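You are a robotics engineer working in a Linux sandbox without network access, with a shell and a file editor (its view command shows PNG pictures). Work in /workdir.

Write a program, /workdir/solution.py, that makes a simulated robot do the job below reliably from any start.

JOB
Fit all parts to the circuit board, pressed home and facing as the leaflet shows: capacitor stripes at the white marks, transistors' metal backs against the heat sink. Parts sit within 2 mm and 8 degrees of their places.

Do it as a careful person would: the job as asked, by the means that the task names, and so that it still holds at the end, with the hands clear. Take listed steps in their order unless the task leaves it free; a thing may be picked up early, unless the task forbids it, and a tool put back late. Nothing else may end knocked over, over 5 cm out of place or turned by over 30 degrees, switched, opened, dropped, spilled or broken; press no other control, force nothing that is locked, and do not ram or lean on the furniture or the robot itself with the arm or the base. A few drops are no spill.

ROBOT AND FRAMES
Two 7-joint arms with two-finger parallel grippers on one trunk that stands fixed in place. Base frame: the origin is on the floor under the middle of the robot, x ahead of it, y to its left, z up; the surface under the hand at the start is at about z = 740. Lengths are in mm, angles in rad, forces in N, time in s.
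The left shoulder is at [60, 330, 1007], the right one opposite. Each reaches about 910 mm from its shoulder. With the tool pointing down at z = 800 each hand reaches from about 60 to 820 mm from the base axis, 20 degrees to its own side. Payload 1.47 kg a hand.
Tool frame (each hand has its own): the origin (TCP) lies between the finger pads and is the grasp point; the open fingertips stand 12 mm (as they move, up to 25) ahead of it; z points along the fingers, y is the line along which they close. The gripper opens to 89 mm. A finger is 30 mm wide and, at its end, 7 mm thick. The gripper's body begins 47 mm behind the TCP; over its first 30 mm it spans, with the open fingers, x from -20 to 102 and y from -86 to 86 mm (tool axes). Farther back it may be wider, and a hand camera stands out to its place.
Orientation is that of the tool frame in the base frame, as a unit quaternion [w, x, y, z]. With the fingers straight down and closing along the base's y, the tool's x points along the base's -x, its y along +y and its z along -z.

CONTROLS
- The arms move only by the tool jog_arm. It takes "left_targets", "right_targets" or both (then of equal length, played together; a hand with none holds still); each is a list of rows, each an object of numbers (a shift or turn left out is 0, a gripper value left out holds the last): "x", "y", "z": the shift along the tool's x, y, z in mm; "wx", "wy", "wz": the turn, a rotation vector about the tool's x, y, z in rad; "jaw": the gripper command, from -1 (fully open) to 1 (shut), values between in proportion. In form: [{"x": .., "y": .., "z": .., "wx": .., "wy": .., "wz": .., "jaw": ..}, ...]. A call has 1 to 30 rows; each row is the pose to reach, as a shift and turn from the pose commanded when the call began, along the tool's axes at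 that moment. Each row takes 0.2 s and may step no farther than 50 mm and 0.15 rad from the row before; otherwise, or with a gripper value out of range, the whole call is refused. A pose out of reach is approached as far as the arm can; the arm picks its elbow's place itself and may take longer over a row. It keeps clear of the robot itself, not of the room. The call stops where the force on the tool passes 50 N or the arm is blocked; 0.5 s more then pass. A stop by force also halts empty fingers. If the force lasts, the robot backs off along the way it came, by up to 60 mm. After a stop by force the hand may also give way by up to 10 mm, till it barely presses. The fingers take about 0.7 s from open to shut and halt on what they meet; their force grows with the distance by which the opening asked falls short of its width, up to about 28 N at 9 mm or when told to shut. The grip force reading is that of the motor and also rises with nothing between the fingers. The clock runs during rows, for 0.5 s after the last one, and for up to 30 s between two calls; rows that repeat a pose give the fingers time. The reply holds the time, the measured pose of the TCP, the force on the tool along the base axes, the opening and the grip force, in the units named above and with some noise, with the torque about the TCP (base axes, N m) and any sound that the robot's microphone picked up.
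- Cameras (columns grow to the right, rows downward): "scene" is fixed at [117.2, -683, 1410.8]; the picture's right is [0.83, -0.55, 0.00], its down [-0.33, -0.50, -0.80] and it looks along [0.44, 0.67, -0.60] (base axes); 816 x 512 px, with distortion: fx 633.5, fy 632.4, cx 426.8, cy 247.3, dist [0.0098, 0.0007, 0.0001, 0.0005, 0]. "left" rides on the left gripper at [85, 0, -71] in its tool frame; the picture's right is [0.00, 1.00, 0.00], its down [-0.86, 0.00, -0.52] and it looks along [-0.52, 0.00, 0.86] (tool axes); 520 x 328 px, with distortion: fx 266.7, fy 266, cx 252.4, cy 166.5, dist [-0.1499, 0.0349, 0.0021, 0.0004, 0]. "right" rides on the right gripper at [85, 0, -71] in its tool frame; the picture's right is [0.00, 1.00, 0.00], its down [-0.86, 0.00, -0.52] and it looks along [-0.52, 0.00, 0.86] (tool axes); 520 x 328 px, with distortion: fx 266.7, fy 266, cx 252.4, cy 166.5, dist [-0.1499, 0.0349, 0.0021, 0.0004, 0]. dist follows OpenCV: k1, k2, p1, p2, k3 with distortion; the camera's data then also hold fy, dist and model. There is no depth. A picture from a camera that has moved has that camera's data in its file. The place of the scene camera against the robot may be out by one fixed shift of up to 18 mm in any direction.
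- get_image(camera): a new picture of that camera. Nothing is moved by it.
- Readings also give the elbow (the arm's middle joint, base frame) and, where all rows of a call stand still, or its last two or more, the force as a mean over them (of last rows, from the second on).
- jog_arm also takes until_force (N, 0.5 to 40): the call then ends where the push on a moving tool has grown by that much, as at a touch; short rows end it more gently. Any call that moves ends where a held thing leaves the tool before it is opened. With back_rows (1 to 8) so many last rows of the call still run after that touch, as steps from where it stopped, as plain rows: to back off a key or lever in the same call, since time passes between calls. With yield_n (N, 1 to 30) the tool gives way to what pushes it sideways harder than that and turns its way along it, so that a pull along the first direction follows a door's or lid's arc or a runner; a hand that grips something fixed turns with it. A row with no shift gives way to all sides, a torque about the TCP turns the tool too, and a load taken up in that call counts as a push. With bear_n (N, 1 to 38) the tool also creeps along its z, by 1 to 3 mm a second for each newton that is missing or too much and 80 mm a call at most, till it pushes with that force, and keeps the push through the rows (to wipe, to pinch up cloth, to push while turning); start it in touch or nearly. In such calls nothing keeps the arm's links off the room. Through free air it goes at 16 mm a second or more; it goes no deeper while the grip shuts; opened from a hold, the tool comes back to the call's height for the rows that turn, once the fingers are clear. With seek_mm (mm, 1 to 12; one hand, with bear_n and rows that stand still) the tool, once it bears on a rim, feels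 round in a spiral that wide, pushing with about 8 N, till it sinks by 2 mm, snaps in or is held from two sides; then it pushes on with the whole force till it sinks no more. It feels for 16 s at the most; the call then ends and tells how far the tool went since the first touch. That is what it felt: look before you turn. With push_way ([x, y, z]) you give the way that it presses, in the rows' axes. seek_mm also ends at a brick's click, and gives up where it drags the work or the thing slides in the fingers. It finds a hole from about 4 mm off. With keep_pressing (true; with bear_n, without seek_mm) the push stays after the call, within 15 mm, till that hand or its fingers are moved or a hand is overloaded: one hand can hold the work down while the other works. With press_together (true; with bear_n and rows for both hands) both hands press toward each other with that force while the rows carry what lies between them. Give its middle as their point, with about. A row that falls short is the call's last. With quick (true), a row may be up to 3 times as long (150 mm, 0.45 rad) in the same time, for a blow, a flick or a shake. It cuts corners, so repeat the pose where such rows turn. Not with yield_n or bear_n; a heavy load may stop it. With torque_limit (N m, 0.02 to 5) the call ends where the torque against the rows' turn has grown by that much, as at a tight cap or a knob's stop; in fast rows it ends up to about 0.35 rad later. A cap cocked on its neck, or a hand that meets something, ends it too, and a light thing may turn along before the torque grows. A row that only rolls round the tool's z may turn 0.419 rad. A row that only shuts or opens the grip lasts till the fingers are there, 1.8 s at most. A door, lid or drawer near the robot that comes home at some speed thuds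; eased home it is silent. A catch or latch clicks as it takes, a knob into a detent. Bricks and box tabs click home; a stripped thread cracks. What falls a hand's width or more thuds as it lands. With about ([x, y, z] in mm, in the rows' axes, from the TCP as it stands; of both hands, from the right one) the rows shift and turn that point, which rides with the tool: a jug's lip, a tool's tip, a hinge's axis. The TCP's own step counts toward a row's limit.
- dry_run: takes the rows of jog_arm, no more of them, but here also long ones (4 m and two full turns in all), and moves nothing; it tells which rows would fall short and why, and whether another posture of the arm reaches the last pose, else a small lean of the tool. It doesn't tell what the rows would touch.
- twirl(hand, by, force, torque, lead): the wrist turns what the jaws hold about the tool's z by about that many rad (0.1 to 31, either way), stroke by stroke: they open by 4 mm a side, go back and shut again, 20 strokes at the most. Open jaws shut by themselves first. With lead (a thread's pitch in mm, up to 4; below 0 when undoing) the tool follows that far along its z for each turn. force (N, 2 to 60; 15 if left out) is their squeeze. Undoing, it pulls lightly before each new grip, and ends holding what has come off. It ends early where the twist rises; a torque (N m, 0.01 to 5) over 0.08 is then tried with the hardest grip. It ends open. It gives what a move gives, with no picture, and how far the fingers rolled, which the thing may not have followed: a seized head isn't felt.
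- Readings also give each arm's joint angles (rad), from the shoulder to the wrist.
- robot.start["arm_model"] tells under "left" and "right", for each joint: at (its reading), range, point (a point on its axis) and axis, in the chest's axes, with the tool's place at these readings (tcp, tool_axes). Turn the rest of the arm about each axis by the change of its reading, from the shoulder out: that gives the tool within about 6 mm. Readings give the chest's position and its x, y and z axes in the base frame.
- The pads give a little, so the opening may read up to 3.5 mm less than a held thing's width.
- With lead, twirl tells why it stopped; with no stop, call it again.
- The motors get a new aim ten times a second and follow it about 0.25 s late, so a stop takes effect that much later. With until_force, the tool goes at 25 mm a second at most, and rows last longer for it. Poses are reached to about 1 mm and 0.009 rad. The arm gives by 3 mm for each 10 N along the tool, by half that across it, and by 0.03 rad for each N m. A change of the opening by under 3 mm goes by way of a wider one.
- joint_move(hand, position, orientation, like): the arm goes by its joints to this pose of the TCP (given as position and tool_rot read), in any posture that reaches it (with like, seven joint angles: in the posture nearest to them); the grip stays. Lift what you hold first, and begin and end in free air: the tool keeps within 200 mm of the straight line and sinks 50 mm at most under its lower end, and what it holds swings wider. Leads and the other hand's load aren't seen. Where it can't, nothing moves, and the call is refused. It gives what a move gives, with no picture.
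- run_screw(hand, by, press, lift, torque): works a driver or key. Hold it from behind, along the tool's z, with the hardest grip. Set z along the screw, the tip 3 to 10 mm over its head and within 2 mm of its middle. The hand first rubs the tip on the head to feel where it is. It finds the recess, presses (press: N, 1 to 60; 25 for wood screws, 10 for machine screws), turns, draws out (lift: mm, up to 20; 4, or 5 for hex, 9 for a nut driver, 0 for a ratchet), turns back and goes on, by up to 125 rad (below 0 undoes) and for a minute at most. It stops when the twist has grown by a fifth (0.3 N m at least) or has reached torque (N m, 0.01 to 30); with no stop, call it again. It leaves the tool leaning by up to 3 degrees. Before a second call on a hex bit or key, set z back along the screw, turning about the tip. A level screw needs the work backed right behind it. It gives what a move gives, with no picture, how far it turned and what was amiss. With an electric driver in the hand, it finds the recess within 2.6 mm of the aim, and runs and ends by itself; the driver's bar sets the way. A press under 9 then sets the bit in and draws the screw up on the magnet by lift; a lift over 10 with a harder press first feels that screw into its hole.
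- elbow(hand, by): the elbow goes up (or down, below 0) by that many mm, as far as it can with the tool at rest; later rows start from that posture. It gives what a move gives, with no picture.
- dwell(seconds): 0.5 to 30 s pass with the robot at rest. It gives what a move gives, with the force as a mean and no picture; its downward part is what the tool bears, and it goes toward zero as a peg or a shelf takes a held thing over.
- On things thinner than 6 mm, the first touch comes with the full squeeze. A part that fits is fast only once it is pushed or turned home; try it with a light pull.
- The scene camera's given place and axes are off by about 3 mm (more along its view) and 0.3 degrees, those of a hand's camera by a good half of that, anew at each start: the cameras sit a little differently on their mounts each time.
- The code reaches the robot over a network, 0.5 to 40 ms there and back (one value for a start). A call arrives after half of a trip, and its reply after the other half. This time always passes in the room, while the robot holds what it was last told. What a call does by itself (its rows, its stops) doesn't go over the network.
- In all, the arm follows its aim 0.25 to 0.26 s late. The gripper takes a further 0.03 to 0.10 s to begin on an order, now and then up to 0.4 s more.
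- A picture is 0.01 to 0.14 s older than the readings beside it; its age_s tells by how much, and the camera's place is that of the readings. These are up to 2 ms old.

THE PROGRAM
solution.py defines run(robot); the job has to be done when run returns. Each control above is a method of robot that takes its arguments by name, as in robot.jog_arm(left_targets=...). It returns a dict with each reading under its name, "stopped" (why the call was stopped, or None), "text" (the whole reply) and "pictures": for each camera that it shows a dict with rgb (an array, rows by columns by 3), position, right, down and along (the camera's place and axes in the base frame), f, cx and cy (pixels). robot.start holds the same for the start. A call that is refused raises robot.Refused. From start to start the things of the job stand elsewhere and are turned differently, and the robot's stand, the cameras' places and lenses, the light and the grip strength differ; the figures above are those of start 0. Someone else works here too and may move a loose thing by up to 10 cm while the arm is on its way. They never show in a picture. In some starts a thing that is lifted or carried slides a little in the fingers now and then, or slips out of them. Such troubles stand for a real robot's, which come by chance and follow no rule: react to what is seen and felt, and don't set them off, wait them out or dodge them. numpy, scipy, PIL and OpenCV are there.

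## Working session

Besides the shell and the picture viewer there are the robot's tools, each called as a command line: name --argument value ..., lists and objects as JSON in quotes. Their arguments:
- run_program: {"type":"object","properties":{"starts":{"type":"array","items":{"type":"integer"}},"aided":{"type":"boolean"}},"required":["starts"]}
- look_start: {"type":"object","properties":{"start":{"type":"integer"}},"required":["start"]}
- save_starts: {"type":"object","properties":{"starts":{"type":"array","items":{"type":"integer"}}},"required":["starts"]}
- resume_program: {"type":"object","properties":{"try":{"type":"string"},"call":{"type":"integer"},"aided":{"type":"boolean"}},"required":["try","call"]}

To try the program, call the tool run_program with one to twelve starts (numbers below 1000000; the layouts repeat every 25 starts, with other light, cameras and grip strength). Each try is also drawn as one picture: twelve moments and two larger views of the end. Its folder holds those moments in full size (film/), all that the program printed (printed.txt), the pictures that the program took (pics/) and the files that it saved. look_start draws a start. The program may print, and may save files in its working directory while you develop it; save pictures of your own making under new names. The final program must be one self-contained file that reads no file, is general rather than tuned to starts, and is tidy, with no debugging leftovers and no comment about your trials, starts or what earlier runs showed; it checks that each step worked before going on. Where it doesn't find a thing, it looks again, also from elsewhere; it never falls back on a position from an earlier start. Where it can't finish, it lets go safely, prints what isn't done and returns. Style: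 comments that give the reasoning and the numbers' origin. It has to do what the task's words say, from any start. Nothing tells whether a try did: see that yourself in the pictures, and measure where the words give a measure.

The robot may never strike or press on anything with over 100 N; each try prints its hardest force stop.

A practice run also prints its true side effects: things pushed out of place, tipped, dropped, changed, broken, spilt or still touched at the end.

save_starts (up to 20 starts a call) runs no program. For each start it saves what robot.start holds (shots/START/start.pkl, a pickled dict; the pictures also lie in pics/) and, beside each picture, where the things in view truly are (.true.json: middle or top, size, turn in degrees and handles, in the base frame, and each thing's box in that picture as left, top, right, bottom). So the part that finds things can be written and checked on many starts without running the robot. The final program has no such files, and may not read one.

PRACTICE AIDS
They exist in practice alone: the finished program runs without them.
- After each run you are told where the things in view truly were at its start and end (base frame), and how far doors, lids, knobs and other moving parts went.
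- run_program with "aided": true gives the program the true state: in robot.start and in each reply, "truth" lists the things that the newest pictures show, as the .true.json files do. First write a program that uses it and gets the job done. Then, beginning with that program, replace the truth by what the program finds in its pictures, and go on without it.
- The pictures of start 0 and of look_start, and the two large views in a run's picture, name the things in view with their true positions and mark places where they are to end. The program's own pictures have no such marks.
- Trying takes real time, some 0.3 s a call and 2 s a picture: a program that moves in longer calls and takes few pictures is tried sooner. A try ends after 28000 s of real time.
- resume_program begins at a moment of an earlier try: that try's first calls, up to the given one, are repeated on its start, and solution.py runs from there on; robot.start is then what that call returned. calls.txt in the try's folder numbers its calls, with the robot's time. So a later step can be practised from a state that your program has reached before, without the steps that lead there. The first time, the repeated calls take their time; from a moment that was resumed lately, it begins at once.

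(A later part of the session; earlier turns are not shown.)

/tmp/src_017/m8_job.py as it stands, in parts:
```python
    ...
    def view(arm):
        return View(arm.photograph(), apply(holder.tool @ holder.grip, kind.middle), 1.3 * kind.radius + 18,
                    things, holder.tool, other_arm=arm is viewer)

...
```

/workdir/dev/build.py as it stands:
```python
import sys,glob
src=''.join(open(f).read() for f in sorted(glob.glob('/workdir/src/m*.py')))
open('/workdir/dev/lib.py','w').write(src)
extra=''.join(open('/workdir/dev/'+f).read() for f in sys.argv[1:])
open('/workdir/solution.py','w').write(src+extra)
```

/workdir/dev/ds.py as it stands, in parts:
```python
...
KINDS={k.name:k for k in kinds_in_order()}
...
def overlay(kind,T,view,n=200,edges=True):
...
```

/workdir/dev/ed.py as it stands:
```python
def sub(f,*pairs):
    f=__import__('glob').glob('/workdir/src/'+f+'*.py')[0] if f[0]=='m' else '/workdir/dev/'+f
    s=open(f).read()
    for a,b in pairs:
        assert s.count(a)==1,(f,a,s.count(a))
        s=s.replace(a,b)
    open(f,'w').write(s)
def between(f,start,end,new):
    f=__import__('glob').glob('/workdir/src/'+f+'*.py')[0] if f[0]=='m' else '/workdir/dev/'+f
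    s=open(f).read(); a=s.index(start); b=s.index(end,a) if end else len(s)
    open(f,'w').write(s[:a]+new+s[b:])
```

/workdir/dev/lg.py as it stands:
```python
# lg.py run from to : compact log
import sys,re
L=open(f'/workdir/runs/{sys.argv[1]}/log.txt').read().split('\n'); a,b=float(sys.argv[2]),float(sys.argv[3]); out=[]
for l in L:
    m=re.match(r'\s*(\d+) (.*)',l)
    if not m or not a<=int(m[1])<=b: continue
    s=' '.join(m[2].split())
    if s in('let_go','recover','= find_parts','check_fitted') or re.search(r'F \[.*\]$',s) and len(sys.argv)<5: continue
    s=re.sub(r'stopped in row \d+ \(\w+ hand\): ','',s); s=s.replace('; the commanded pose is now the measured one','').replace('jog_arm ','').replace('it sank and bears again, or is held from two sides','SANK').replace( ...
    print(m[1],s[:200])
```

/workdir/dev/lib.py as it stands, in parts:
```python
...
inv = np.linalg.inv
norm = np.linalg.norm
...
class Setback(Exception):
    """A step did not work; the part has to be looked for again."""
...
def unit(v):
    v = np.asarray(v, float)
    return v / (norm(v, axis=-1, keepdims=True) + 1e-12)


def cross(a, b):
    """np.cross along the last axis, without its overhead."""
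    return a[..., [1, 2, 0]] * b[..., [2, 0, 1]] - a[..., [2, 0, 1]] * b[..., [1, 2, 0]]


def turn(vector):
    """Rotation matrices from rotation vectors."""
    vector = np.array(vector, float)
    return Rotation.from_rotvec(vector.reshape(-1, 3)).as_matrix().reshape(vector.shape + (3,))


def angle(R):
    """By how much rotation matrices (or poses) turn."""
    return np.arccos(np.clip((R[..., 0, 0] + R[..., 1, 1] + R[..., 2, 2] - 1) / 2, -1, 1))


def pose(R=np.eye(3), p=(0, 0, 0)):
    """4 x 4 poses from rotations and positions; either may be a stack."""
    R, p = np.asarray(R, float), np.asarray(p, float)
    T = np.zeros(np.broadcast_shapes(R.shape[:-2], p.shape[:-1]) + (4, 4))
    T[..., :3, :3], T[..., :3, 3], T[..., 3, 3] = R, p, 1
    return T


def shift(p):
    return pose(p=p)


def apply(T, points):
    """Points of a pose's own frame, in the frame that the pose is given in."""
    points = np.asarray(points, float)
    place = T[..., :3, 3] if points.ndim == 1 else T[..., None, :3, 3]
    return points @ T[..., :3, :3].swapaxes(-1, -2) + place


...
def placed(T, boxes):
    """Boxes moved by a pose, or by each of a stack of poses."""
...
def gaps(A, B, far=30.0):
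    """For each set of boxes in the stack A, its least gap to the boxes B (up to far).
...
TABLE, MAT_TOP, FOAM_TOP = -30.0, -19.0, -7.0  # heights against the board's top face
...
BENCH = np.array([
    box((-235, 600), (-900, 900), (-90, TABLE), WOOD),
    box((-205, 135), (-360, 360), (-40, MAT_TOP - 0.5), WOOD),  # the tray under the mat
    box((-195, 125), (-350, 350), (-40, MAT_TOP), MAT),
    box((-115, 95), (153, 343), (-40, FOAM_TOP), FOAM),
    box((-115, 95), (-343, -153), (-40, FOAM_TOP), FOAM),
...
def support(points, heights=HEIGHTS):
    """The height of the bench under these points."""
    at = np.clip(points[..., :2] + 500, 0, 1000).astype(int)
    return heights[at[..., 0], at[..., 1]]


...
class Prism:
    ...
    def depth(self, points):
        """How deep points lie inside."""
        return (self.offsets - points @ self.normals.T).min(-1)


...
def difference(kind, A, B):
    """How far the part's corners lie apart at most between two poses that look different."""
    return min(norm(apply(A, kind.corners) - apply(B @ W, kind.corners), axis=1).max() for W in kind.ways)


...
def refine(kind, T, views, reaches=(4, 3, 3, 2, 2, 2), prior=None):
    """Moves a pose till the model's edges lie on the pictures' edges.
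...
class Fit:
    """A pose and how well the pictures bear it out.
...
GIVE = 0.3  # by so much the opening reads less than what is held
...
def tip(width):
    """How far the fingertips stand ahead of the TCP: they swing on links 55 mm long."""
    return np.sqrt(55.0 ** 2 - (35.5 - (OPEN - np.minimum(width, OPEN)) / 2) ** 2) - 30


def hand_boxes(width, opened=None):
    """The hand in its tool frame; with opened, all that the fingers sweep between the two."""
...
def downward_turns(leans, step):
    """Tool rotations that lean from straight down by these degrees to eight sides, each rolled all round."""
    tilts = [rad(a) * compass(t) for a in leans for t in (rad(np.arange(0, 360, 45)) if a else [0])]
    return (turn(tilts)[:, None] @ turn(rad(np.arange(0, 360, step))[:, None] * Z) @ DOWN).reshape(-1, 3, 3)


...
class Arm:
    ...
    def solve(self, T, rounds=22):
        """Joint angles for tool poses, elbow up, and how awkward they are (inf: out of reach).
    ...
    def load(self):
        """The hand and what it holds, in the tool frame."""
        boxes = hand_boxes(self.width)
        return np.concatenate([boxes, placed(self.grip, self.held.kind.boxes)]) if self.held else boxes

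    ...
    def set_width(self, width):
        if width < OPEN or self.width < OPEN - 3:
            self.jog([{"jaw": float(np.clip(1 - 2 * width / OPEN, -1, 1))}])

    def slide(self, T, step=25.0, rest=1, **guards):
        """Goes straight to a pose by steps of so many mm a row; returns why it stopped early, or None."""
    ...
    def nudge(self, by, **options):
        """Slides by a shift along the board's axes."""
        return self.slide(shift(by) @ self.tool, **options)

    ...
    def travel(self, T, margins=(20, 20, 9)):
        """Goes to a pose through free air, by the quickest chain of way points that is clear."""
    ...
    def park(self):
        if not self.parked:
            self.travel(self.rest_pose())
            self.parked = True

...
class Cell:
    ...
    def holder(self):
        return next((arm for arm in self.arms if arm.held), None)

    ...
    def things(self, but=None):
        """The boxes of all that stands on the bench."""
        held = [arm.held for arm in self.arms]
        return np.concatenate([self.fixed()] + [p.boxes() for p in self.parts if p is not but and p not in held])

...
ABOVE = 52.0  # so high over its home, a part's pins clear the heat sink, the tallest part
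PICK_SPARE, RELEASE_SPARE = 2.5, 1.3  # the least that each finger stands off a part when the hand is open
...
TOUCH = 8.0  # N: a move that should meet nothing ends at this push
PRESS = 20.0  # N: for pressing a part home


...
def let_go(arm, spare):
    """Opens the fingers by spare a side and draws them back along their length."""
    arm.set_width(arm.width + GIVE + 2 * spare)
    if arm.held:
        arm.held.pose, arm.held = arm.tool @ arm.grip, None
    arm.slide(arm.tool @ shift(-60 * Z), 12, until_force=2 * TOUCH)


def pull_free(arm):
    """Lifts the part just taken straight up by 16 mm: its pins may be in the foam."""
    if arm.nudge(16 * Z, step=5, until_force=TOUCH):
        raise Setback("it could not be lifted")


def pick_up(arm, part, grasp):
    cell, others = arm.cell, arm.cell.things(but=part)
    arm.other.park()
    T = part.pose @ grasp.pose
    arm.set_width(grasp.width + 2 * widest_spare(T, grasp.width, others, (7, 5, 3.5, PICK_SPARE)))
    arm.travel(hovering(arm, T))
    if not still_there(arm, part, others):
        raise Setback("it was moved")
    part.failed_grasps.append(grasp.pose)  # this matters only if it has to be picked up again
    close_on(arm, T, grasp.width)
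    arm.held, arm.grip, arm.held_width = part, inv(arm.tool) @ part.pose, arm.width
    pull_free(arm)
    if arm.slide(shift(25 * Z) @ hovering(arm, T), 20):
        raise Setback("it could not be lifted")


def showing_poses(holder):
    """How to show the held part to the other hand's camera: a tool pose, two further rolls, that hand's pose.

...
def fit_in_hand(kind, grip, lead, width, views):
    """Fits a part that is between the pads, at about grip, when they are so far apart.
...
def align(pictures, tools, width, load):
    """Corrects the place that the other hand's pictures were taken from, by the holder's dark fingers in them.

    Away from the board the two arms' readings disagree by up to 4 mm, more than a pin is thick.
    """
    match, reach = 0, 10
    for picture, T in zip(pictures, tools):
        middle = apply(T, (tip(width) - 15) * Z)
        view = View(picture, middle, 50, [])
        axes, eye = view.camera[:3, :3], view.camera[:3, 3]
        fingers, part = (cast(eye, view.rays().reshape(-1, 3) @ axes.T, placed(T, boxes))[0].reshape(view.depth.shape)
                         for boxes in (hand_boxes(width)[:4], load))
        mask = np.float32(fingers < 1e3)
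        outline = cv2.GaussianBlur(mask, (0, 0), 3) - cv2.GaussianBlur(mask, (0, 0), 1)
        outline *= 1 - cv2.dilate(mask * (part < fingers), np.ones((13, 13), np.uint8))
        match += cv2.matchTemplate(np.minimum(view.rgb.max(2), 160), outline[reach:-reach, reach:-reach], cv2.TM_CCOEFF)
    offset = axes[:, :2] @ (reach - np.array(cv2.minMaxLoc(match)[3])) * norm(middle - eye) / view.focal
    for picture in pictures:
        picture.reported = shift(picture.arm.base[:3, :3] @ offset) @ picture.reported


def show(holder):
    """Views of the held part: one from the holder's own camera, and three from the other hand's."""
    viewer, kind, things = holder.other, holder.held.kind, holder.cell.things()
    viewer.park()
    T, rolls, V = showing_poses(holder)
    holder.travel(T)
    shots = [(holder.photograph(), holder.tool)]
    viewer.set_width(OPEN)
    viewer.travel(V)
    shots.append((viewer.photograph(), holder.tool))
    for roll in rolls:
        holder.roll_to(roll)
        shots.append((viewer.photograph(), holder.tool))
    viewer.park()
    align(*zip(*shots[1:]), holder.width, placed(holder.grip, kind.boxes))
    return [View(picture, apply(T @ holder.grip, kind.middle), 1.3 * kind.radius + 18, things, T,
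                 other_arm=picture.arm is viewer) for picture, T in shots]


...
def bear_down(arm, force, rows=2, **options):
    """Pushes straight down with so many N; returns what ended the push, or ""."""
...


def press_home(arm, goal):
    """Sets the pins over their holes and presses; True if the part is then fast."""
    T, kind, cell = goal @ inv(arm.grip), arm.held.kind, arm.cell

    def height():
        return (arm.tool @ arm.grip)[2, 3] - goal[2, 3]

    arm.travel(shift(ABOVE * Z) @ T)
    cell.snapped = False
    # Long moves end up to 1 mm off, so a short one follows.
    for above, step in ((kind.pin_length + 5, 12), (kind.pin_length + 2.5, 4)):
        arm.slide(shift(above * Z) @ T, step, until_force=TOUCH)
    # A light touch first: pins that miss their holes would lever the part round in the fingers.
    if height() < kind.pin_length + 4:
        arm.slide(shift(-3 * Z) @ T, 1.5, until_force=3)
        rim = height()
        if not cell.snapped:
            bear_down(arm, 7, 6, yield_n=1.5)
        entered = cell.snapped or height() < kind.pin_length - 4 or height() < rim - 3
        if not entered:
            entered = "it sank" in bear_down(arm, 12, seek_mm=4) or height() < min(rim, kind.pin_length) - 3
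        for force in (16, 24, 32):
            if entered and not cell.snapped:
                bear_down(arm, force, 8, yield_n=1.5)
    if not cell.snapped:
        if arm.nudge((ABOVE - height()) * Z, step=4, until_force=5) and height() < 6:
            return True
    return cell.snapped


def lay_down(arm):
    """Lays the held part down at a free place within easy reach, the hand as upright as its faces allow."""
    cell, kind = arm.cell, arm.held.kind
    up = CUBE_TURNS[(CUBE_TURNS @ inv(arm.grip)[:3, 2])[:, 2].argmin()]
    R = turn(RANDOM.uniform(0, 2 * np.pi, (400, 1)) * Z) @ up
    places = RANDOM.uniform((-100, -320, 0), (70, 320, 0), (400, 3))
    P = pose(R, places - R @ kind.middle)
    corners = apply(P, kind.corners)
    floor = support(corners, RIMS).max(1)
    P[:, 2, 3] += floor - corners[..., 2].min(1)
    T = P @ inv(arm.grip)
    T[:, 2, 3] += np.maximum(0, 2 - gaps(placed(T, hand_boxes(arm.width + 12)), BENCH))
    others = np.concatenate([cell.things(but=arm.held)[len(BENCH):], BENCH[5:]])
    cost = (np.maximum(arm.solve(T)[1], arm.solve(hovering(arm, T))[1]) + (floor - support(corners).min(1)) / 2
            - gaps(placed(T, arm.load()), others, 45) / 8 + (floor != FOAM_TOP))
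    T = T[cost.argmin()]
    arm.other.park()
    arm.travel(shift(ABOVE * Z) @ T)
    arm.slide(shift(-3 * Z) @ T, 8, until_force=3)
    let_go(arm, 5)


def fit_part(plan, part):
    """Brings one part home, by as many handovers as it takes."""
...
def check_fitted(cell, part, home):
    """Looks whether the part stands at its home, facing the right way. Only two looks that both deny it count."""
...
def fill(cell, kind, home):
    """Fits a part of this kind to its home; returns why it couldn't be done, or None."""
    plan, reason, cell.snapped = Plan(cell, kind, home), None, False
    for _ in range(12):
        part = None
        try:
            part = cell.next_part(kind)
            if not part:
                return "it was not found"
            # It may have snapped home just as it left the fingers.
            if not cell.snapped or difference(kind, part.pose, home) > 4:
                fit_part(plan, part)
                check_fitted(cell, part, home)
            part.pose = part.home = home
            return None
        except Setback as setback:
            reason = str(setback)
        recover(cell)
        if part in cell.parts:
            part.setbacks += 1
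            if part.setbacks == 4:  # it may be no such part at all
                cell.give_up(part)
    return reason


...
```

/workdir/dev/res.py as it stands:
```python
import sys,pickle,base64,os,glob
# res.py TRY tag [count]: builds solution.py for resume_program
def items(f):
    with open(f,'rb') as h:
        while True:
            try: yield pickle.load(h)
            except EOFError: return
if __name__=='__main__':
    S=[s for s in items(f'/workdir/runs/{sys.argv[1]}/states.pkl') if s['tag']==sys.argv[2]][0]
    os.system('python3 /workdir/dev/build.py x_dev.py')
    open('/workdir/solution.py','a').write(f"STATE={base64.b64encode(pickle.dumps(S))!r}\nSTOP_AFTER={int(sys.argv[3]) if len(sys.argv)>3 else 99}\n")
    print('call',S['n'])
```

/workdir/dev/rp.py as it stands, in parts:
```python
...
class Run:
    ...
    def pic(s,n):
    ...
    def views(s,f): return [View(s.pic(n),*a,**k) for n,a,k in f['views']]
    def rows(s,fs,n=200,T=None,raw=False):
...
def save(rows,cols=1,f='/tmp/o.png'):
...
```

```bash
cd /workdir; cat dev/t_al3.py; grep -h "fit_in_hand" runs/017_start*/log.txt runs/018_start*/log.txt | awk '{print $4,$5}' | sed 's/\[.*//; s/q//; s/c//' | python3 -c "
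import sys,numpy as np
a=np.array([l.split() for l in sys.stdin],float); print(len(a)); print(np.percentile(a,[1,2,5,10,25,50,90],0).round(2)); print(a[a[:,0]<0.95].tolist())"; python3 dev/lg.py 017_start1 330 640 | cut -c1-210
```

```text
from rp import *
import multiprocessing as mp, lib
def one(name):
    r=Run(name); out=[]; seen={}
    for i,f in enumerate(r.fits):
        if 'inspect' not in f['stage']: continue
        seen[f['kind']]=seen.get(f['kind'],0)+1
        if seen[f['kind']]>(12 if f['kind']=='transistor' else 2): continue
        k=KINDS[f['kind']]; side=r.P[f['views'][0][0]]['side']; w=f['widths'][side=='right']; res=[]
        for mode in (0,1):
            if mode:
                ps=[r.pic(v[0]) for v in f['views'][1:]]; p0=ps[0].reported[:3,3].copy()
                align(ps,[v[1][3] for v in f['views'][1:]],w,placed(f['seed'],k.boxes)); off=ps[0].reported[:3,3]-p0
            V=r.views(f); lib.RANDOM=np.random.default_rng(i); fit=fit_in_hand(k,f['seed'],80*(k.name=='transistor'),w+GIVE,V)
            res.append((fit.quality,fit.score,fit.lead,norm((fit.views[1].camera-V[1].camera)[:3,3]),fit.pose))
        out.append((name,f['t'],k.name,norm(off),[x[:4] for x in res],difference(k,res[0][4],res[1][4]))); r.c.clear()
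    return out
if __name__=='__main__':
    with mp.Pool(2) as P: R=sum(P.map(one,[f'017_start{s}' for s in sys.argv[1:]],1),[])
    for n in KINDS:
        x=[o for o in R if o[2]==n]
        if x: A=np.array([o[4] for o in x]); A[...,2]=np.minimum(A[...,2],999); print(f'{n:12s}',len(x),'off',np.round(np.mean([o[3] for o in x]),1),'q,score,lead,drift',A.mean(0).round(2).tolist(),'minq',A[...,0].min(0).round(2).tolist())
    for o in R:
        if o[5]>3 or o[4][1][0]<0.9 or o[4][1][0]<o[4][0][0]-0.25: print(o[0][4:],o[1],o[2],round(o[3],1),np.round(o[4],1).tolist(),round(o[5],1))
515
[[0.73 0.4 ]
 [0.86 0.47]
 [1.03 0.71]
 [1.12 0.86]
 [1.28 1.11]
 [1.43 1.66]
 [1.69 2.1 ]]
[[0.43, 0.28], [0.58, 0.45], [0.76, 0.62], [0.71, 0.4], [0.73, 0.41], [0.79, 0.58], [0.87, 0.66], [0.53, 0.07], [0.77, 0.47], [0.86, 1.71], [0.87, 1.47], [0.79, 1.04], [0.69, 0.99], [0.93, 1.78]]
332 #189 left F [-0.4, 0.0, -0.3] w 4.7 [39 18.9 6.3] FORCE
335 #190 left F [1.3, 0.1, 0.4] w 4.7 [39.1 18.7 0.4] heard: snap SANK
335 press_home True [0.8 0.7 0.4] 0.2deg
355 locate transistor q1.43 c1.57[0.4 2.2 1.8] o0.50 lead110 d[0.5 1 0 ] 9.2deg ERR[0.2 -0.5 0 ] yaw-8 tilt3(2)
355 there q1.43 c1.46[0.3 2.1 1.5] o0.50 lead0 d[0.3 0.7 -0.1] 2.5deg
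355 fill ######## transistor3 cpu 126 real 899 call 199
355 look_at transistor [-4 229 7] z[0.02 -0.03 1 ]
370 locate transistor q1.18 c0.40[-0.1 1.5 -0.1] o0.45 lead215 d[-0.5 0.3 0.4] 3.1deg ERR[-0.3 0.5 0.7] yaw1 tilt4(0)
370 pick_up right w5.0 cost1.4 z[0 -0.3 -1 ] y[-1 -0 0] tip[0 -2.1 10.6] lean17
380 st True q1.51 c1.05[1] o0.53 lead0
386 close_on width 4.9 of 5.0 off [-1.1 -0.4 0 ]
389 inspect right
402 fit_in_hand q0.71 c0.40[1.9 -0.1 0.4 -0.3] o0.29 lead15 d[2.3 -0.6 -3 ] 14.4deg w5.2 y[-1 0 -0]
402 SETBACK it can't be made out in the fingers
402 inspect right
414 fit_in_hand q0.73 c0.41[1.5 -0.1 0.6 -0.2] o0.29 lead13 d[-0.3 0 -0.9] 1.2deg w5.2 y[-1 0 -0]
414 SETBACK it can't be made out in the fingers
414 inspect right
427 fit_in_hand q0.79 c0.58[1.9 0.1 0.7 -0.3] o0.28 lead9 d[3.1 0.4 0.6] 179.9deg w5.2 y[1 -0 -0]
427 inspect ERR[-6.7 -4.9 -0.1] yaw177 tilt3(58)
427 press_home right lean20
440 press_home False [0.1 -0 48.3] 0.2deg
440 inspect right
455 fit_in_hand q0.87 c0.66[1.9 0.1 0.5 0.3] o0.30 lead2 d[-5 -0.4 2.1] 180.0deg w5.2 y[-1 -0 -0]
455 inspect ERR[-0.2 -1.3 0.8] yaw0 tilt-0(55)
455 press_home right lean17
464 #264 right F [-0.5, -0.1, 0.3] w 4.9 [38.8 -17.9 9.8] FORCE
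468 #265 right F [1.2, -0.3, 0.0] w 4.9 [37.1 -17.5 1.7] heard: snap SANK
468 press_home True [-1.3 0.5 1.7] 0.5deg
482 locate transistor q1.64 c1.09[0.9 0.4 1.7] o0.58 lead136 d[-0.5 -0.4 -0 ] 1.2deg ERR[-1 -0.5 -0 ] yaw1 tilt0(1)
482 there q1.50 c1.15[1 0.4 1.8] o0.52 lead0 d[-0.2 -0.2 0.1] 1.9deg
482 fill ######## transistor4 cpu 135 real 1094 call 274
482 look_at transistor [-91 309 17] z[0 -0 1]
499 locate transistor q1.29 c0.70[0.5 0.9 0.7] o0.45 lead334 d[10.9 -14.7 -21.1] 89.1deg ERR[-0.3 -0.6 1.1] yaw1 tilt-1(90)
499 pick_up left w16.0 cost6.5 z[-1 0 -0] y[0 1 0] tip[-0.9 0 -5 ] lean2
506 st True q1.32 c0.83[0.8] o0.46 lead0
511 close_on width 15.8 of 16.0 off [0.8 0.8 -0.4]
514 inspect left
530 fit_in_hand q2.05 c0.92[1 0.7 0.5 1 ] o0.72 lead82 d[-0.4 1.5 1.2] 179.9deg w16.1 y[-0 -1 -0]
530 inspect ERR[2.4 -0.3 -0.8] yaw-179 tilt-1(113)
530 hand_over from left w5.0 cost3.6 z[0 -0 -1] y[-1 -0 0] tip[0 -0 15.5] at [43 205 86]
548 close_on width 5.2 of 5.0 off [-0.9 1 -1.7]
556 inspect right
571 fit_in_hand q0.53 c0.07[0.6 0.3 -0.4 -0.3] o0.30 lead44 d[2.7 -0.1 -14.1] 2.7deg w5.0 y[-1 0 0.01]
571 SETBACK it can't be made out in the fingers
571 inspect right
586 fit_in_hand q1.27 c0.40[0.9 -0.2 -0.1 -0.1] o0.49 lead6 d[1.3 0.7 -0.7] 175.7deg w5.0 y[-1 -0 0.01]
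586 inspect ERR[1.6 -17.6 18.8] yaw1 tilt101(43)
586 lay_down
596 #335 right F [-0.7, 0.0, 0.7] w 5.3 [-71.3 -306.1 43.9] FORCE
600 look_at transistor [-72 -306 30] z[-0 -0 -1]
609 locate transistor q1.67 c1.55[1.6 1.5 1.4] o0.59 lead419 d[21.3 -0 -34.8] 89.6deg ERR[0.1 -0.1 -0 ] yaw-0 tilt1(90)
609 SETBACK no hand can get at it
609 look_at transistor [-50 -306 -5] z[0.95 0.31 -0.01]
624 locate transistor q1.68 c1.62[1.7 1.2 1.7] o0.59 lead396 d[0.2 0.2 1.1] 10.0deg ERR[0.3 -0 0.8] yaw0 tilt-2(90)
624 pick_up right w16.0 cost10.5 z[1 0 0] y[-0 -1 0] tip[0.2 0 -5 ] lean3
629 st True q1.78 c1.57[1.6] o0.62 lead0
634 close_on width 15.7 of 16.0 off [-0.1 0.6 -0.4]
638 inspect right
```

```bash
cd /workdir; export OMP_NUM_THREADS=1 OPENBLAS_NUM_THREADS=1; cat dev/ed.py; cat > /tmp/e1.py <<'E'
import sys; sys.path.insert(0,'/workdir/dev')
from ed import *
sub('m8',('''PRESS = 20.0  # N: for pressing a part home
''','''PUSHES = (11, 18, 25, 32)  # N: parts snap home at 10 to 25; a push that starts far from its force overshoots
'''))
between('m8','def pull_free(arm):','def pick_up(','''def pull_free(arm):
    """Lifts the part just taken straight up. The pull is light, as the fixture weighs only about 11 N.

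    Pins may jam in the foam. Rocking the part over its rim by some 25 degrees levers them out.
    """
    T, P = arm.tool, arm.tool @ arm.grip
    if not arm.nudge(30 * Z, step=5, until_force=TOUCH):
        return
    if P[2, 2] > 0.9 and support(P[:3, 3]) == FOAM_TOP:
        sides = unit(T[:3, 1] * (1, 1, 0)) * [[1], [-1]]
        rims = shift(P[:3, 3] + arm.width / 2 * sides)
        rocked = rims @ pose(turn(0.45 * np.cross(Z, sides))) @ inv(rims) @ T
        room = gaps(placed(rocked, arm.load()[:-len(arm.held.kind.boxes)]), arm.cell.things()[len(BENCH):])
        for k in np.argsort(-room):
            if room[k] > -4 and np.isfinite(arm.solve(rocked[k:k + 1])[1][0]):
                arm.slide(rocked[k], 1.5)
                if not arm.nudge(30 * Z, step=5, until_force=TOUCH):
                    return
                arm.slide(T, 1.5)
    let_go(arm, PICK_SPARE)
    raise Setback("it could not be lifted")


''')
sub('m8',('''    offset = axes[:, :2] @ (reach - np.array(cv2.minMaxLoc(match)[3])) * norm(middle - eye) / view.focal
''','''    match *= np.exp(-((np.indices(match.shape) / reach - 1) ** 2).sum(0) / 2)  # small errors are likelier
    offset = axes[:, :2] @ (reach - np.array(cv2.minMaxLoc(match)[3])) * norm(middle - eye) / view.focal
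'''),('''    align(*zip(*shots[1:]), holder.width, placed(holder.grip, kind.boxes))
''','''    if kind.radius < 50:  # the heat sink hides too much of the fingers, and is large enough to do without
        align(*zip(*shots[1:]), holder.width, placed(holder.grip, kind.boxes))
'''))
between('m8','def press_home(arm, goal):','def lay_down(','''def press_home(arm, goal):
    """Sets the pins over their holes and presses. True if the part is then fast; else it is lifted again."""
    T, kind, cell = goal @ inv(arm.grip), arm.held.kind, arm.cell

    def height():
        return (arm.tool @ arm.grip)[2, 3] - goal[2, 3]

    arm.travel(shift(ABOVE * Z) @ T)
    cell.snapped = False
    # Long moves end up to 1 mm off, so a short one follows.
    for above, step in ((kind.pin_length + 5, 12), (kind.pin_length + 2.5, 4)):
        arm.slide(shift(above * Z) @ T, step, until_force=TOUCH)
    if height() < kind.pin_length + 4:
        # A light touch first: a hard push on pins that miss their holes would lever the part round in the fingers.
        arm.slide(shift(-3 * Z) @ T, 1.5, until_force=3)
        rim = min(height(), kind.pin_length)
        entered = cell.snapped or rim < kind.pin_length - 4
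        entered = entered or "it sank" in bear_down(arm, 12, seek_mm=4) or height() < rim - 3
        for force in PUSHES:
            if entered and not cell.snapped:
                bear_down(arm, force, 8, yield_n=1.5)  # giving way sideways, it neither jams nor drags the fixture
    # A light pull, twice: the first stop may be no more than the push letting up.
    if cell.snapped or all(arm.nudge(8 * Z, step=1.2, until_force=4) for _ in range(2)):
        return True
    arm.nudge((ABOVE - height()) * Z, step=5, until_force=TOUCH)
    return False


def press_on(cell, part):
    """Presses with shut fingertips on top of a part that stands in its holes: that levels it and sends it home."""
    top, others = apply(part.pose, part.kind.height * Z), cell.things(but=part)
    # One fingertip, 7 mm thick, goes over the part's middle, so that a thin card doesn't meet the seam.
    T = (pose(downward_turns((0,), 90), top)[:, None] @ shift(np.array([3 * Y, -3 * Y]) - tip(0) * Z)).reshape(-1, 4, 4)
    low = shift(-3 * Z) @ T
    cost = abs(T[:, 0, 0]) + np.where(gaps(placed(low, hand_boxes(0)), others, 2) > 1, 0, np.inf)
    costs = np.array([cost + arm.solve(T)[1] + arm.solve(shift(ABOVE * Z) @ T)[1] + arm.parked for arm in cell.arms])
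    if np.isinf(costs.min()):
        return
    i, k = np.unravel_index(costs.argmin(), costs.shape)
    arm, snapped = cell.arms[i], cell.snapped
    arm.other.park()
    arm.travel(shift(ABOVE * Z) @ T[k])
    arm.set_width(0)
    if not arm.slide(shift(6 * Z) @ T[k], 12, until_force=TOUCH) and arm.slide(shift(-6 * Z) @ T[k], 1.5, until_force=3):
        for force in PUSHES:
            if force < 20 or snapped == cell.snapped is False:
                bear_down(arm, force, 6, yield_n=1.5)
    arm.nudge(ABOVE * Z)


''')
sub('m8',('''    if force < 20 or snapped == cell.snapped is False:''','''    if force < 20 or not cell.snapped:'''),('''    arm, snapped = cell.arms[i], cell.snapped
''','''    arm = cell.arms[i]
'''))
sub('m8',('''            # It may have snapped home just as it left the fingers.
            if not cell.snapped or difference(kind, part.pose, home) > 4:
                fit_part(plan, part)
                check_fitted(cell, part, home)
''','''            # It may have left the fingers with its pins in the holes, and need no more than a push.
            in_holes = difference(kind, shift(np.clip(home[2, 3] - part.pose[2, 3], -kind.pin_length + 2, 0) * Z) @ part.pose, home) < 5
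            if in_holes:
                press_on(cell, part)
            if not (in_holes and cell.snapped):
                fit_part(plan, part)
                if home[2, 3] > 0 or not cell.snapped:  # the sockets have play enough for a part to snap in askew
                    press_on(cell, part)
            check_fitted(cell, part, home)
'''))
E
python3 /tmp/e1.py && python3 dev/build.py && sed -i 's/align(ps,\[v\[1\]\[3\] for v in f\[.views.\]\[1:\]\],w,placed(f\[.seed.\],k.boxes)); off/k.radius<50 and align(ps,[v[1][3] for v in f["views"][1:]],w,placed(f["seed"],k.boxes)); off/' dev/t_al3.py && cat >> dev/t_al3.py <<'E'
    print(sorted((round(o[4][1][1]),round(o[4][1][0],2),o[2],o[0][9:],o[1]) for o in R)[:25])
E
cd dev; time python3 t_al3.py 0 1 3 6 9 12
```

```text
def sub(f,*pairs):
    f=__import__('glob').glob('/workdir/src/'+f+'*.py')[0] if f[0]=='m' else '/workdir/dev/'+f
    s=open(f).read()
    for a,b in pairs:
        assert s.count(a)==1,(f,a,s.count(a))
        s=s.replace(a,b)
    open(f,'w').write(s)
def between(f,start,end,new):
    f=__import__('glob').glob('/workdir/src/'+f+'*.py')[0] if f[0]=='m' else '/workdir/dev/'+f
    s=open(f).read(); a=s.index(start); b=s.index(end,a) if end else len(s)
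    open(f,'w').write(s[:a]+new+s[b:])
transistor   37 off 1.4 q,score,lead,drift [[1.11, 168.47, 88.83, 0.55], [1.14, 174.66, 89.97, 0.43]] minq [0.44, 0.36]
heat sink    9 off 0.0 q,score,lead,drift [[1.51, 8476.91, 273.43, 1.42], [1.51, 8476.91, 273.43, 1.42]] minq [1.16, 1.16]
capacitor    12 off 1.7 q,score,lead,drift [[1.48, 1576.74, 252.3, 2.27], [1.48, 1599.77, 252.3, 2.35]] minq [1.25, 1.22]
relay        8 off 1.0 q,score,lead,drift [[1.41, 1315.4, 130.25, 1.75], [1.44, 1326.7, 134.69, 1.61]] minq [1.14, 1.15]
choke        10 off 1.3 q,score,lead,drift [[1.27, 1089.32, 497.48, 1.47], [1.29, 1111.87, 480.36, 1.24]] minq [0.99, 0.99]
terminal     8 off 1.0 q,score,lead,drift [[1.41, 1092.58, 304.23, 1.29], [1.42, 1101.66, 303.84, 0.82]] minq [1.13, 1.18]
yellow fuse  6 off 1.6 q,score,lead,drift [[1.14, 1193.85, 288.14, 1.38], [1.23, 1238.76, 334.98, 1.2]] minq [0.93, 1.14]
orange fuse  8 off 1.7 q,score,lead,drift [[1.24, 1029.54, 276.74, 1.16], [1.28, 1064.11, 279.19, 1.07]] minq [1.15, 1.21]
logic card   6 off 1.2 q,score,lead,drift [[1.65, 1222.14, 715.98, 1.73], [1.67, 1237.35, 721.91, 1.7]] minq [1.47, 1.48]
start0 315.8 transistor 0.7 [[0.8, 106.6, 111.2, 0.4], [0.8, 107.7, 38.1, 0.3]] 3.5
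start1 169.6 transistor 2.4 [[0.4, -5.3, 3.6, 0.2], [0.7, 56.6, 73.1, 0.1]] 5.0
start1 182.8 transistor 2.7 [[0.6, 31.1, 95.5, 0.5], [0.8, 69.0, 107.4, 0.2]] 5.5
start1 199.2 transistor 2.4 [[0.7, 62.5, 109.2, 0.1], [0.9, 112.3, 112.6, 0.2]] 4.8
start1 401.6 transistor 2.8 [[0.7, 49.7, 16.2, 0.1], [0.9, 112.8, 75.1, 0.3]] 5.5
start1 414.4 transistor 2.1 [[0.8, 60.6, 49.0, 0.5], [0.6, 37.8, 36.8, 0.7]] 4.8
start1 427.0 transistor 1.9 [[0.6, 37.7, 51.8, 0.3], [0.9, 117.2, 65.3, 0.4]] 5.5
start1 454.9 transistor 2.1 [[0.9, 100.2, 77.7, 0.5], [0.8, 85.5, 72.3, 0.3]] 1.8
start1 571.4 transistor 2.3 [[0.5, -0.7, 31.2, 0.2], [0.6, 19.4, 18.9, 0.6]] 12.7
start1 586.2 transistor 1.4 [[0.6, 14.2, 23.3, 0.3], [0.4, -21.1, 18.4, 0.1]] 5.3
start6 148.3 transistor 0.5 [[1.2, 183.0, 102.9, 0.8], [1.1, 183.9, 102.0, 0.2]] 4.3
start12 302.7 transistor 2.2 [[1.4, 208.4, 80.7, 0.2], [1.5, 251.9, 82.4, 0.2]] 3.4
[(-21, np.float64(0.36), 'transistor', '1', 586.2), (19, np.float64(0.55), 'transistor', '1', 571.4), (38, np.float64(0.63), 'transistor', '1', 414.4), (57, np.float64(0.71), 'transistor', '1', 169.6), (69, np.float64(0.76), 'transistor', '1', 182.8), (86, np.float64(0.8), 'transistor', '1', 454.9), (108, np.float64(0.82), 'transistor', '0', 315.8), (112, np.float64(0.93), 'transistor', '1', 199.2), (113, np.float64(0.93), 'transistor', '1', 401.6), (117, np.float64(0.94), 'transistor', '1', 427.0), (117, np.float64(1.03), 'transistor', '9', 147.9), (137, np.float64(0.97), 'transistor', '1', 317.9), (144, np.float64(1.1), 'transistor', '9', 306.1), (159, np.float64(1.09), 'transistor', '3', 154.3), (160, np.float64(1.07), 'transistor', '0', 396.8), (167, np.float64(1.17), 'transistor', '6', 220.4), (180, np.float64(1.2), 'transistor', '1', 269.9), (181, np.float64(1.13), 'transistor',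 '0', 241.4), (182, np.float64(1.15), 'transistor', '3', 538.4), (184, np.float64(1.13), 'transistor', '6', 148.3), (200, np.float64(1.16), 'transistor', '9', 230.4), (207, np.float64(1.21), 'transistor', '0', 173.1), (208, np.float64(1.34), 'transistor', '3', 618.5), (216, np.float64(1.23), 'transistor', '6', 377.8), (220, np.float64(1.3), 'transistor', '3', 699.8)]
real	3m15.380s
user	5m28.163s
sys	0m3.142s
```

```bash
cd /workdir/dev; export OMP_NUM_THREADS=1 OPENBLAS_NUM_THREADS=1; cat rp.py; python3 rp.py 017_start1 571,414,170
```

```text
# replays the fits of a run: Run('012_start18').fits, .views(f), .sheet([...])
from ds import *
from res import items
from PIL import Image
import lib
class Run:
    def __init__(s,name):
        s.name=name; s.dir='/workdir/runs/'+name; s.P={p['n']:p for p in items(s.dir+'/pics.pkl')}; s.fits=list(items(s.dir+'/fits.pkl')); s.c={}
        s.last={p['side']:p for p in s.P.values()}
        files=sorted(glob.glob(s.dir+'/pics/*.png'),key=lambda f:int(f.split('/')[-1].split('_')[0])); s.files={int(f.split('/')[-1].split('_')[0]):f for f in files}
        s.files=dict(zip(sorted(s.P),[s.files[n] for n in sorted(s.files) if n>0]))
    def pic(s,n):
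        if n not in s.c:
            x=s.P[n]; a=A(); l=s.last[x['side']]; a.side=x['side']; a.base,a.mount,a.balance=l['base'],l['mount'],l['balance']
            p=Picture.__new__(Picture); p.arm=a; p.shot=x['shot']; p.rgb=np.array(Image.open(s.files[n]).convert('RGB')); p.hands=x['hands']; p.tool=x['tool']; p.n=n
            axes=Rotation.from_matrix(np.c_[p.shot["right"],p.shot["down"],p.shot["along"]]); p.reported=pose(axes.as_matrix(),p.shot['position']); s.c[n]=p
        return s.c[n]
    def views(s,f): return [View(s.pic(n),*a,**k) for n,a,k in f['views']]
    def rows(s,fs,n=200,T=None,raw=False):
        out=[]
        for f in fs:
            V=s.views(f); k=KINDS[f['kind']]; P=f['pose'] if T is None else T
            if 'inspect' in f['stage']: V=refine(k,P,V,(2,2))[1]
            ims=[overlay(k,P,v,n,e) for e in ((False,True) if raw else (True,)) for v in V]
            ims+=[np.zeros((n,n,3),np.uint8)]*((8 if raw else 4)-len(ims)); r=np.hstack(ims).copy()
            cv2.putText(r,f"{s.name[4:]} {f['now']} {f['t']:.0f} {f['text'][:11]}",(2,12),0,0.42,(255,255,255),1); out.append(r)
        return out
def save(rows,cols=1,f='/tmp/o.png'):
    rows=list(rows)+[np.zeros_like(rows[0])]*(-len(rows)%cols)
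    Image.fromarray(np.vstack([np.hstack(rows[i:i+cols]) for i in range(0,len(rows),cols)])).save(f)
if __name__=='__main__':
    # rp.py run t1,t2,.. [size] [raw]
    r=Run(sys.argv[1]); ts=[float(t) for t in sys.argv[2].split(',')]
    save(r.rows([f for f in r.fits if any(abs(f['t']-t)<1.5 for t in ts) and f['now'].startswith(f['kind'])],int(sys.argv[3]) if len(sys.argv)>3 else 260,raw=len(sys.argv)>4))
```

View /tmp/o.png

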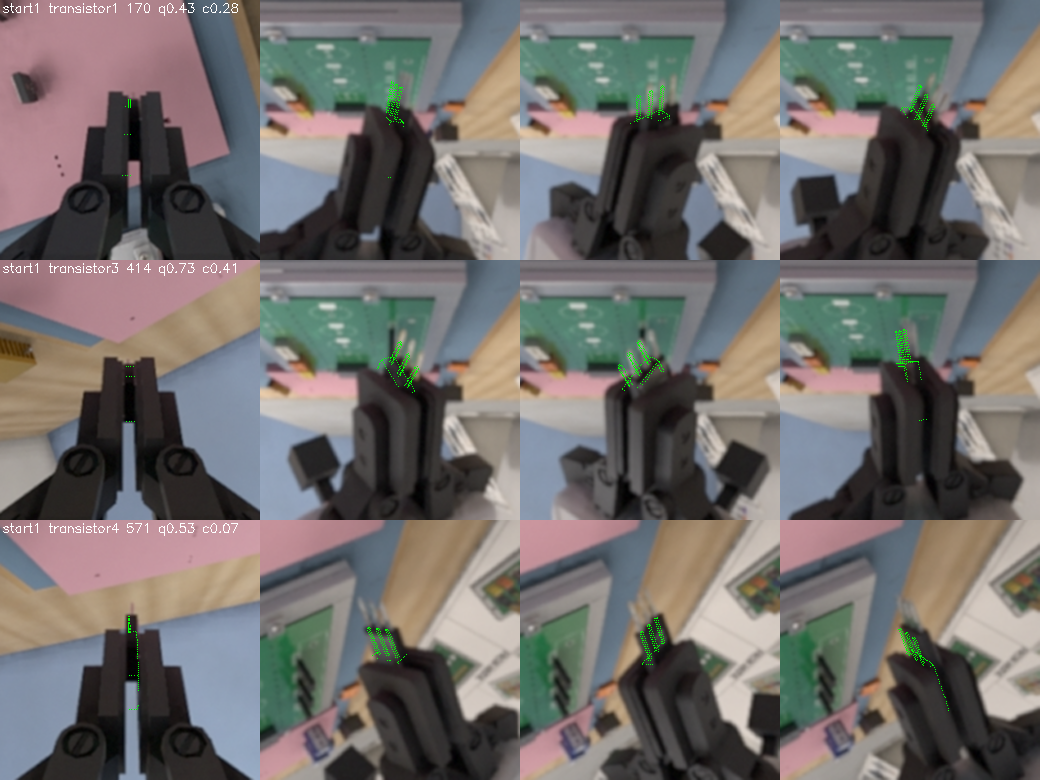

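```bash
cd /workdir/dev; export OMP_NUM_THREADS=1 OPENBLAS_NUM_THREADS=1; cat > /tmp/t1.py <<'E'
import sys; sys.path.insert(0,'/workdir/dev')
from rp import *
r=Run('017_start1'); rows=[]
for t in (571.4,414.4):
    f=[f for f in r.fits if abs(f['t']-t)<1 and 'inspect' in f['stage']][0]; k=KINDS[f['kind']]
    side=r.P[f['views'][0][0]]['side']; w=f['widths'][side=='right']
    ps=[r.pic(v[0]) for v in f['views'][1:]]; p0=ps[0].reported[:3,3].copy()
    align(ps,[v[1][3] for v in f['views'][1:]],w,placed(f['seed'],k.boxes)); print(ps[0].reported[:3,3]-p0)
    V=r.views(f); ims=[]
    for v in V:
        im=overlay(k,f['seed'],v,330,True).copy()
        m=cv2.resize(np.uint8(v.stuff.reshape(v.depth.shape)==FINGER),(330,330),interpolation=cv2.INTER_NEAREST)
        im[cv2.dilate(m,np.ones((2,2),np.uint8))>m]=(255,0,0); ims.append(im)
    rows.append(np.hstack(ims))
    F=Fit(k,f['seed'],V); print(F.quality,F.colours,F.outline,F.score)
    F=Fit(k,*refine(k,f['seed'],V)); print(F.quality,F.colours,F.outline,F.score,(F.pose-f['seed'])[:3,3])
    print([np.round((r.P[v[0]]['tool'])[:3,3]) for v in f['views']])
save(rows)
E
python3 /tmp/t1.py
```

```text
[-1.2 -0.1 -1.9]
-0.023895929427097173 [ 1.4 -0.1 -1.  -0.8] 0.19642890083805573 -156.2516604803642
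0.24201303032860022 [ 1.4  0.  -0.9 -0.7] 0.26835727720077324 -77.38428685739478 [ 0.6  0.2 -0.9]
[array([ 42., 176.,  89.]), array([  4., 228., 113.]), array([  4., 229., 113.]), array([  4., 229., 113.])]
[-1.5  0.2 -1.5]
0.46542881519246315 [ 1.5 -0.3  0.  -0.1] 0.2489857880643369 -0.6366384825700635
0.43235395298946183 [ 1.2 -0.4 -0.  -0.1] 0.2584690167825887 -8.184153746223162 [ 0.1 -0.2  0.2]
[array([ 40., 184.,  84.]), array([ 40., 244., 114.]), array([ 40., 245., 114.]), array([ 40., 245., 114.])]
```

View /tmp/o.png

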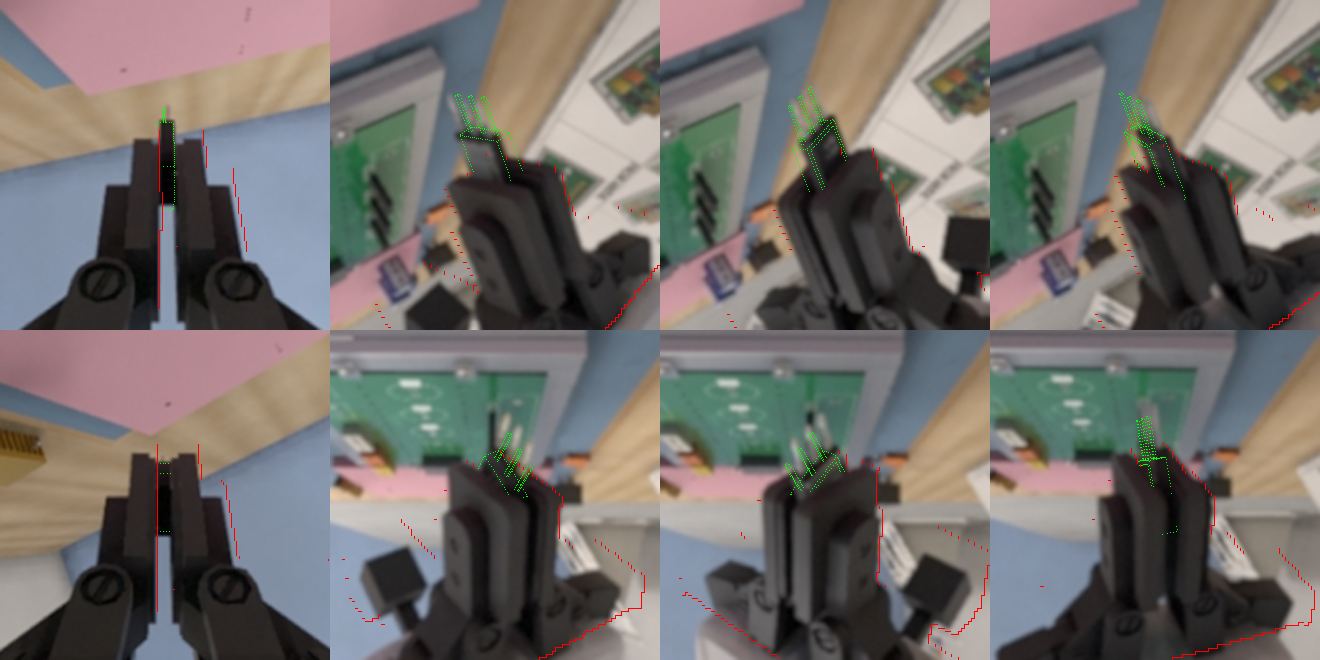

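```bash
cd /workdir/dev; export OMP_NUM_THREADS=1 OPENBLAS_NUM_THREADS=1; cat > /tmp/t1.py <<'E'
import sys; sys.path.insert(0,'/workdir/dev')
from rp import *
r=Run('017_start1'); rows=[]
for t in (530,):
    f=[f for f in r.fits if abs(f['t']-t)<1.5 and 'inspect' in f['stage']][0]; k=KINDS[f['kind']]
    side=r.P[f['views'][0][0]]['side']; w=f['widths'][side=='right']
    ps=[r.pic(v[0]) for v in f['views'][1:]]; p0=ps[0].reported[:3,3].copy()
    align(ps,[v[1][3] for v in f['views'][1:]],w,placed(f['seed'],k.boxes)); print(ps[0].reported[:3,3]-p0)
    V=r.views(f)
    rows.append(np.hstack([overlay(k,f['seed'],v,330,False) for v in V]))
    for S in (f['seed'],f['pose']):
        T,W=refine(k,S,V); F=Fit(k,T,W); print(F.quality,F.colours,F.outline,F.score,(F.pose-f['seed'])[:3,3])
        rows.append(np.hstack([overlay(k,T,v,330,True) for v in W]))
    fit=fit_in_hand(k,f['seed'],80,w+GIVE,V); print(fit.quality,fit.lead,np.degrees(angle(inv(fit.pose)@f['seed'])))
save(rows)
E
python3 /tmp/t1.py; grep -h "inspect ERR" ../runs/01[678]_start*/log.txt | grep -E "yaw-?1[0-9][0-9]" | wc -l;  grep -B1 -E "inspect ERR.*yaw-?(1[0-9][0-9]|[5-9][0-9]) " ../runs/017_start*/log.txt | grep -v "^--" | cut -c9-200
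```

```text
[1.  1.2 0.8]
1.4109156725152159 [0.3 0.3 0.1 0.4] 0.5591644894555406 166.66179581537855 [ 0.5  0.5 -0.2]
1.8532656044654652 [ 1.   0.2 -0.3  0.4] 0.6486429615629128 271.2636154635004 [0.  1.7 0.8]
1.8960196531466926 28.118273063080494 179.8889479433672
18
017_start1/log.txt-   427    = fit_in_hand q0.79 c0.58[ 1.9  0.1  0.7 -0.3] o0.28 lead9 d[3.1 0.4 0.6] 179.9deg w5.2 y[ 1. -0. -0.]
017_start1/log.txt:   427   = inspect ERR[-6.7 -4.9 -0.1] yaw177 tilt3(58)
017_start1/log.txt-   530    = fit_in_hand q2.05 c0.92[1.  0.7 0.5 1. ] o0.72 lead82 d[-0.4  1.5  1.2] 179.9deg w16.1 y[-0. -1. -0.]
017_start1/log.txt:   530   = inspect ERR[ 2.4 -0.3 -0.8] yaw-179 tilt-1(113)
```

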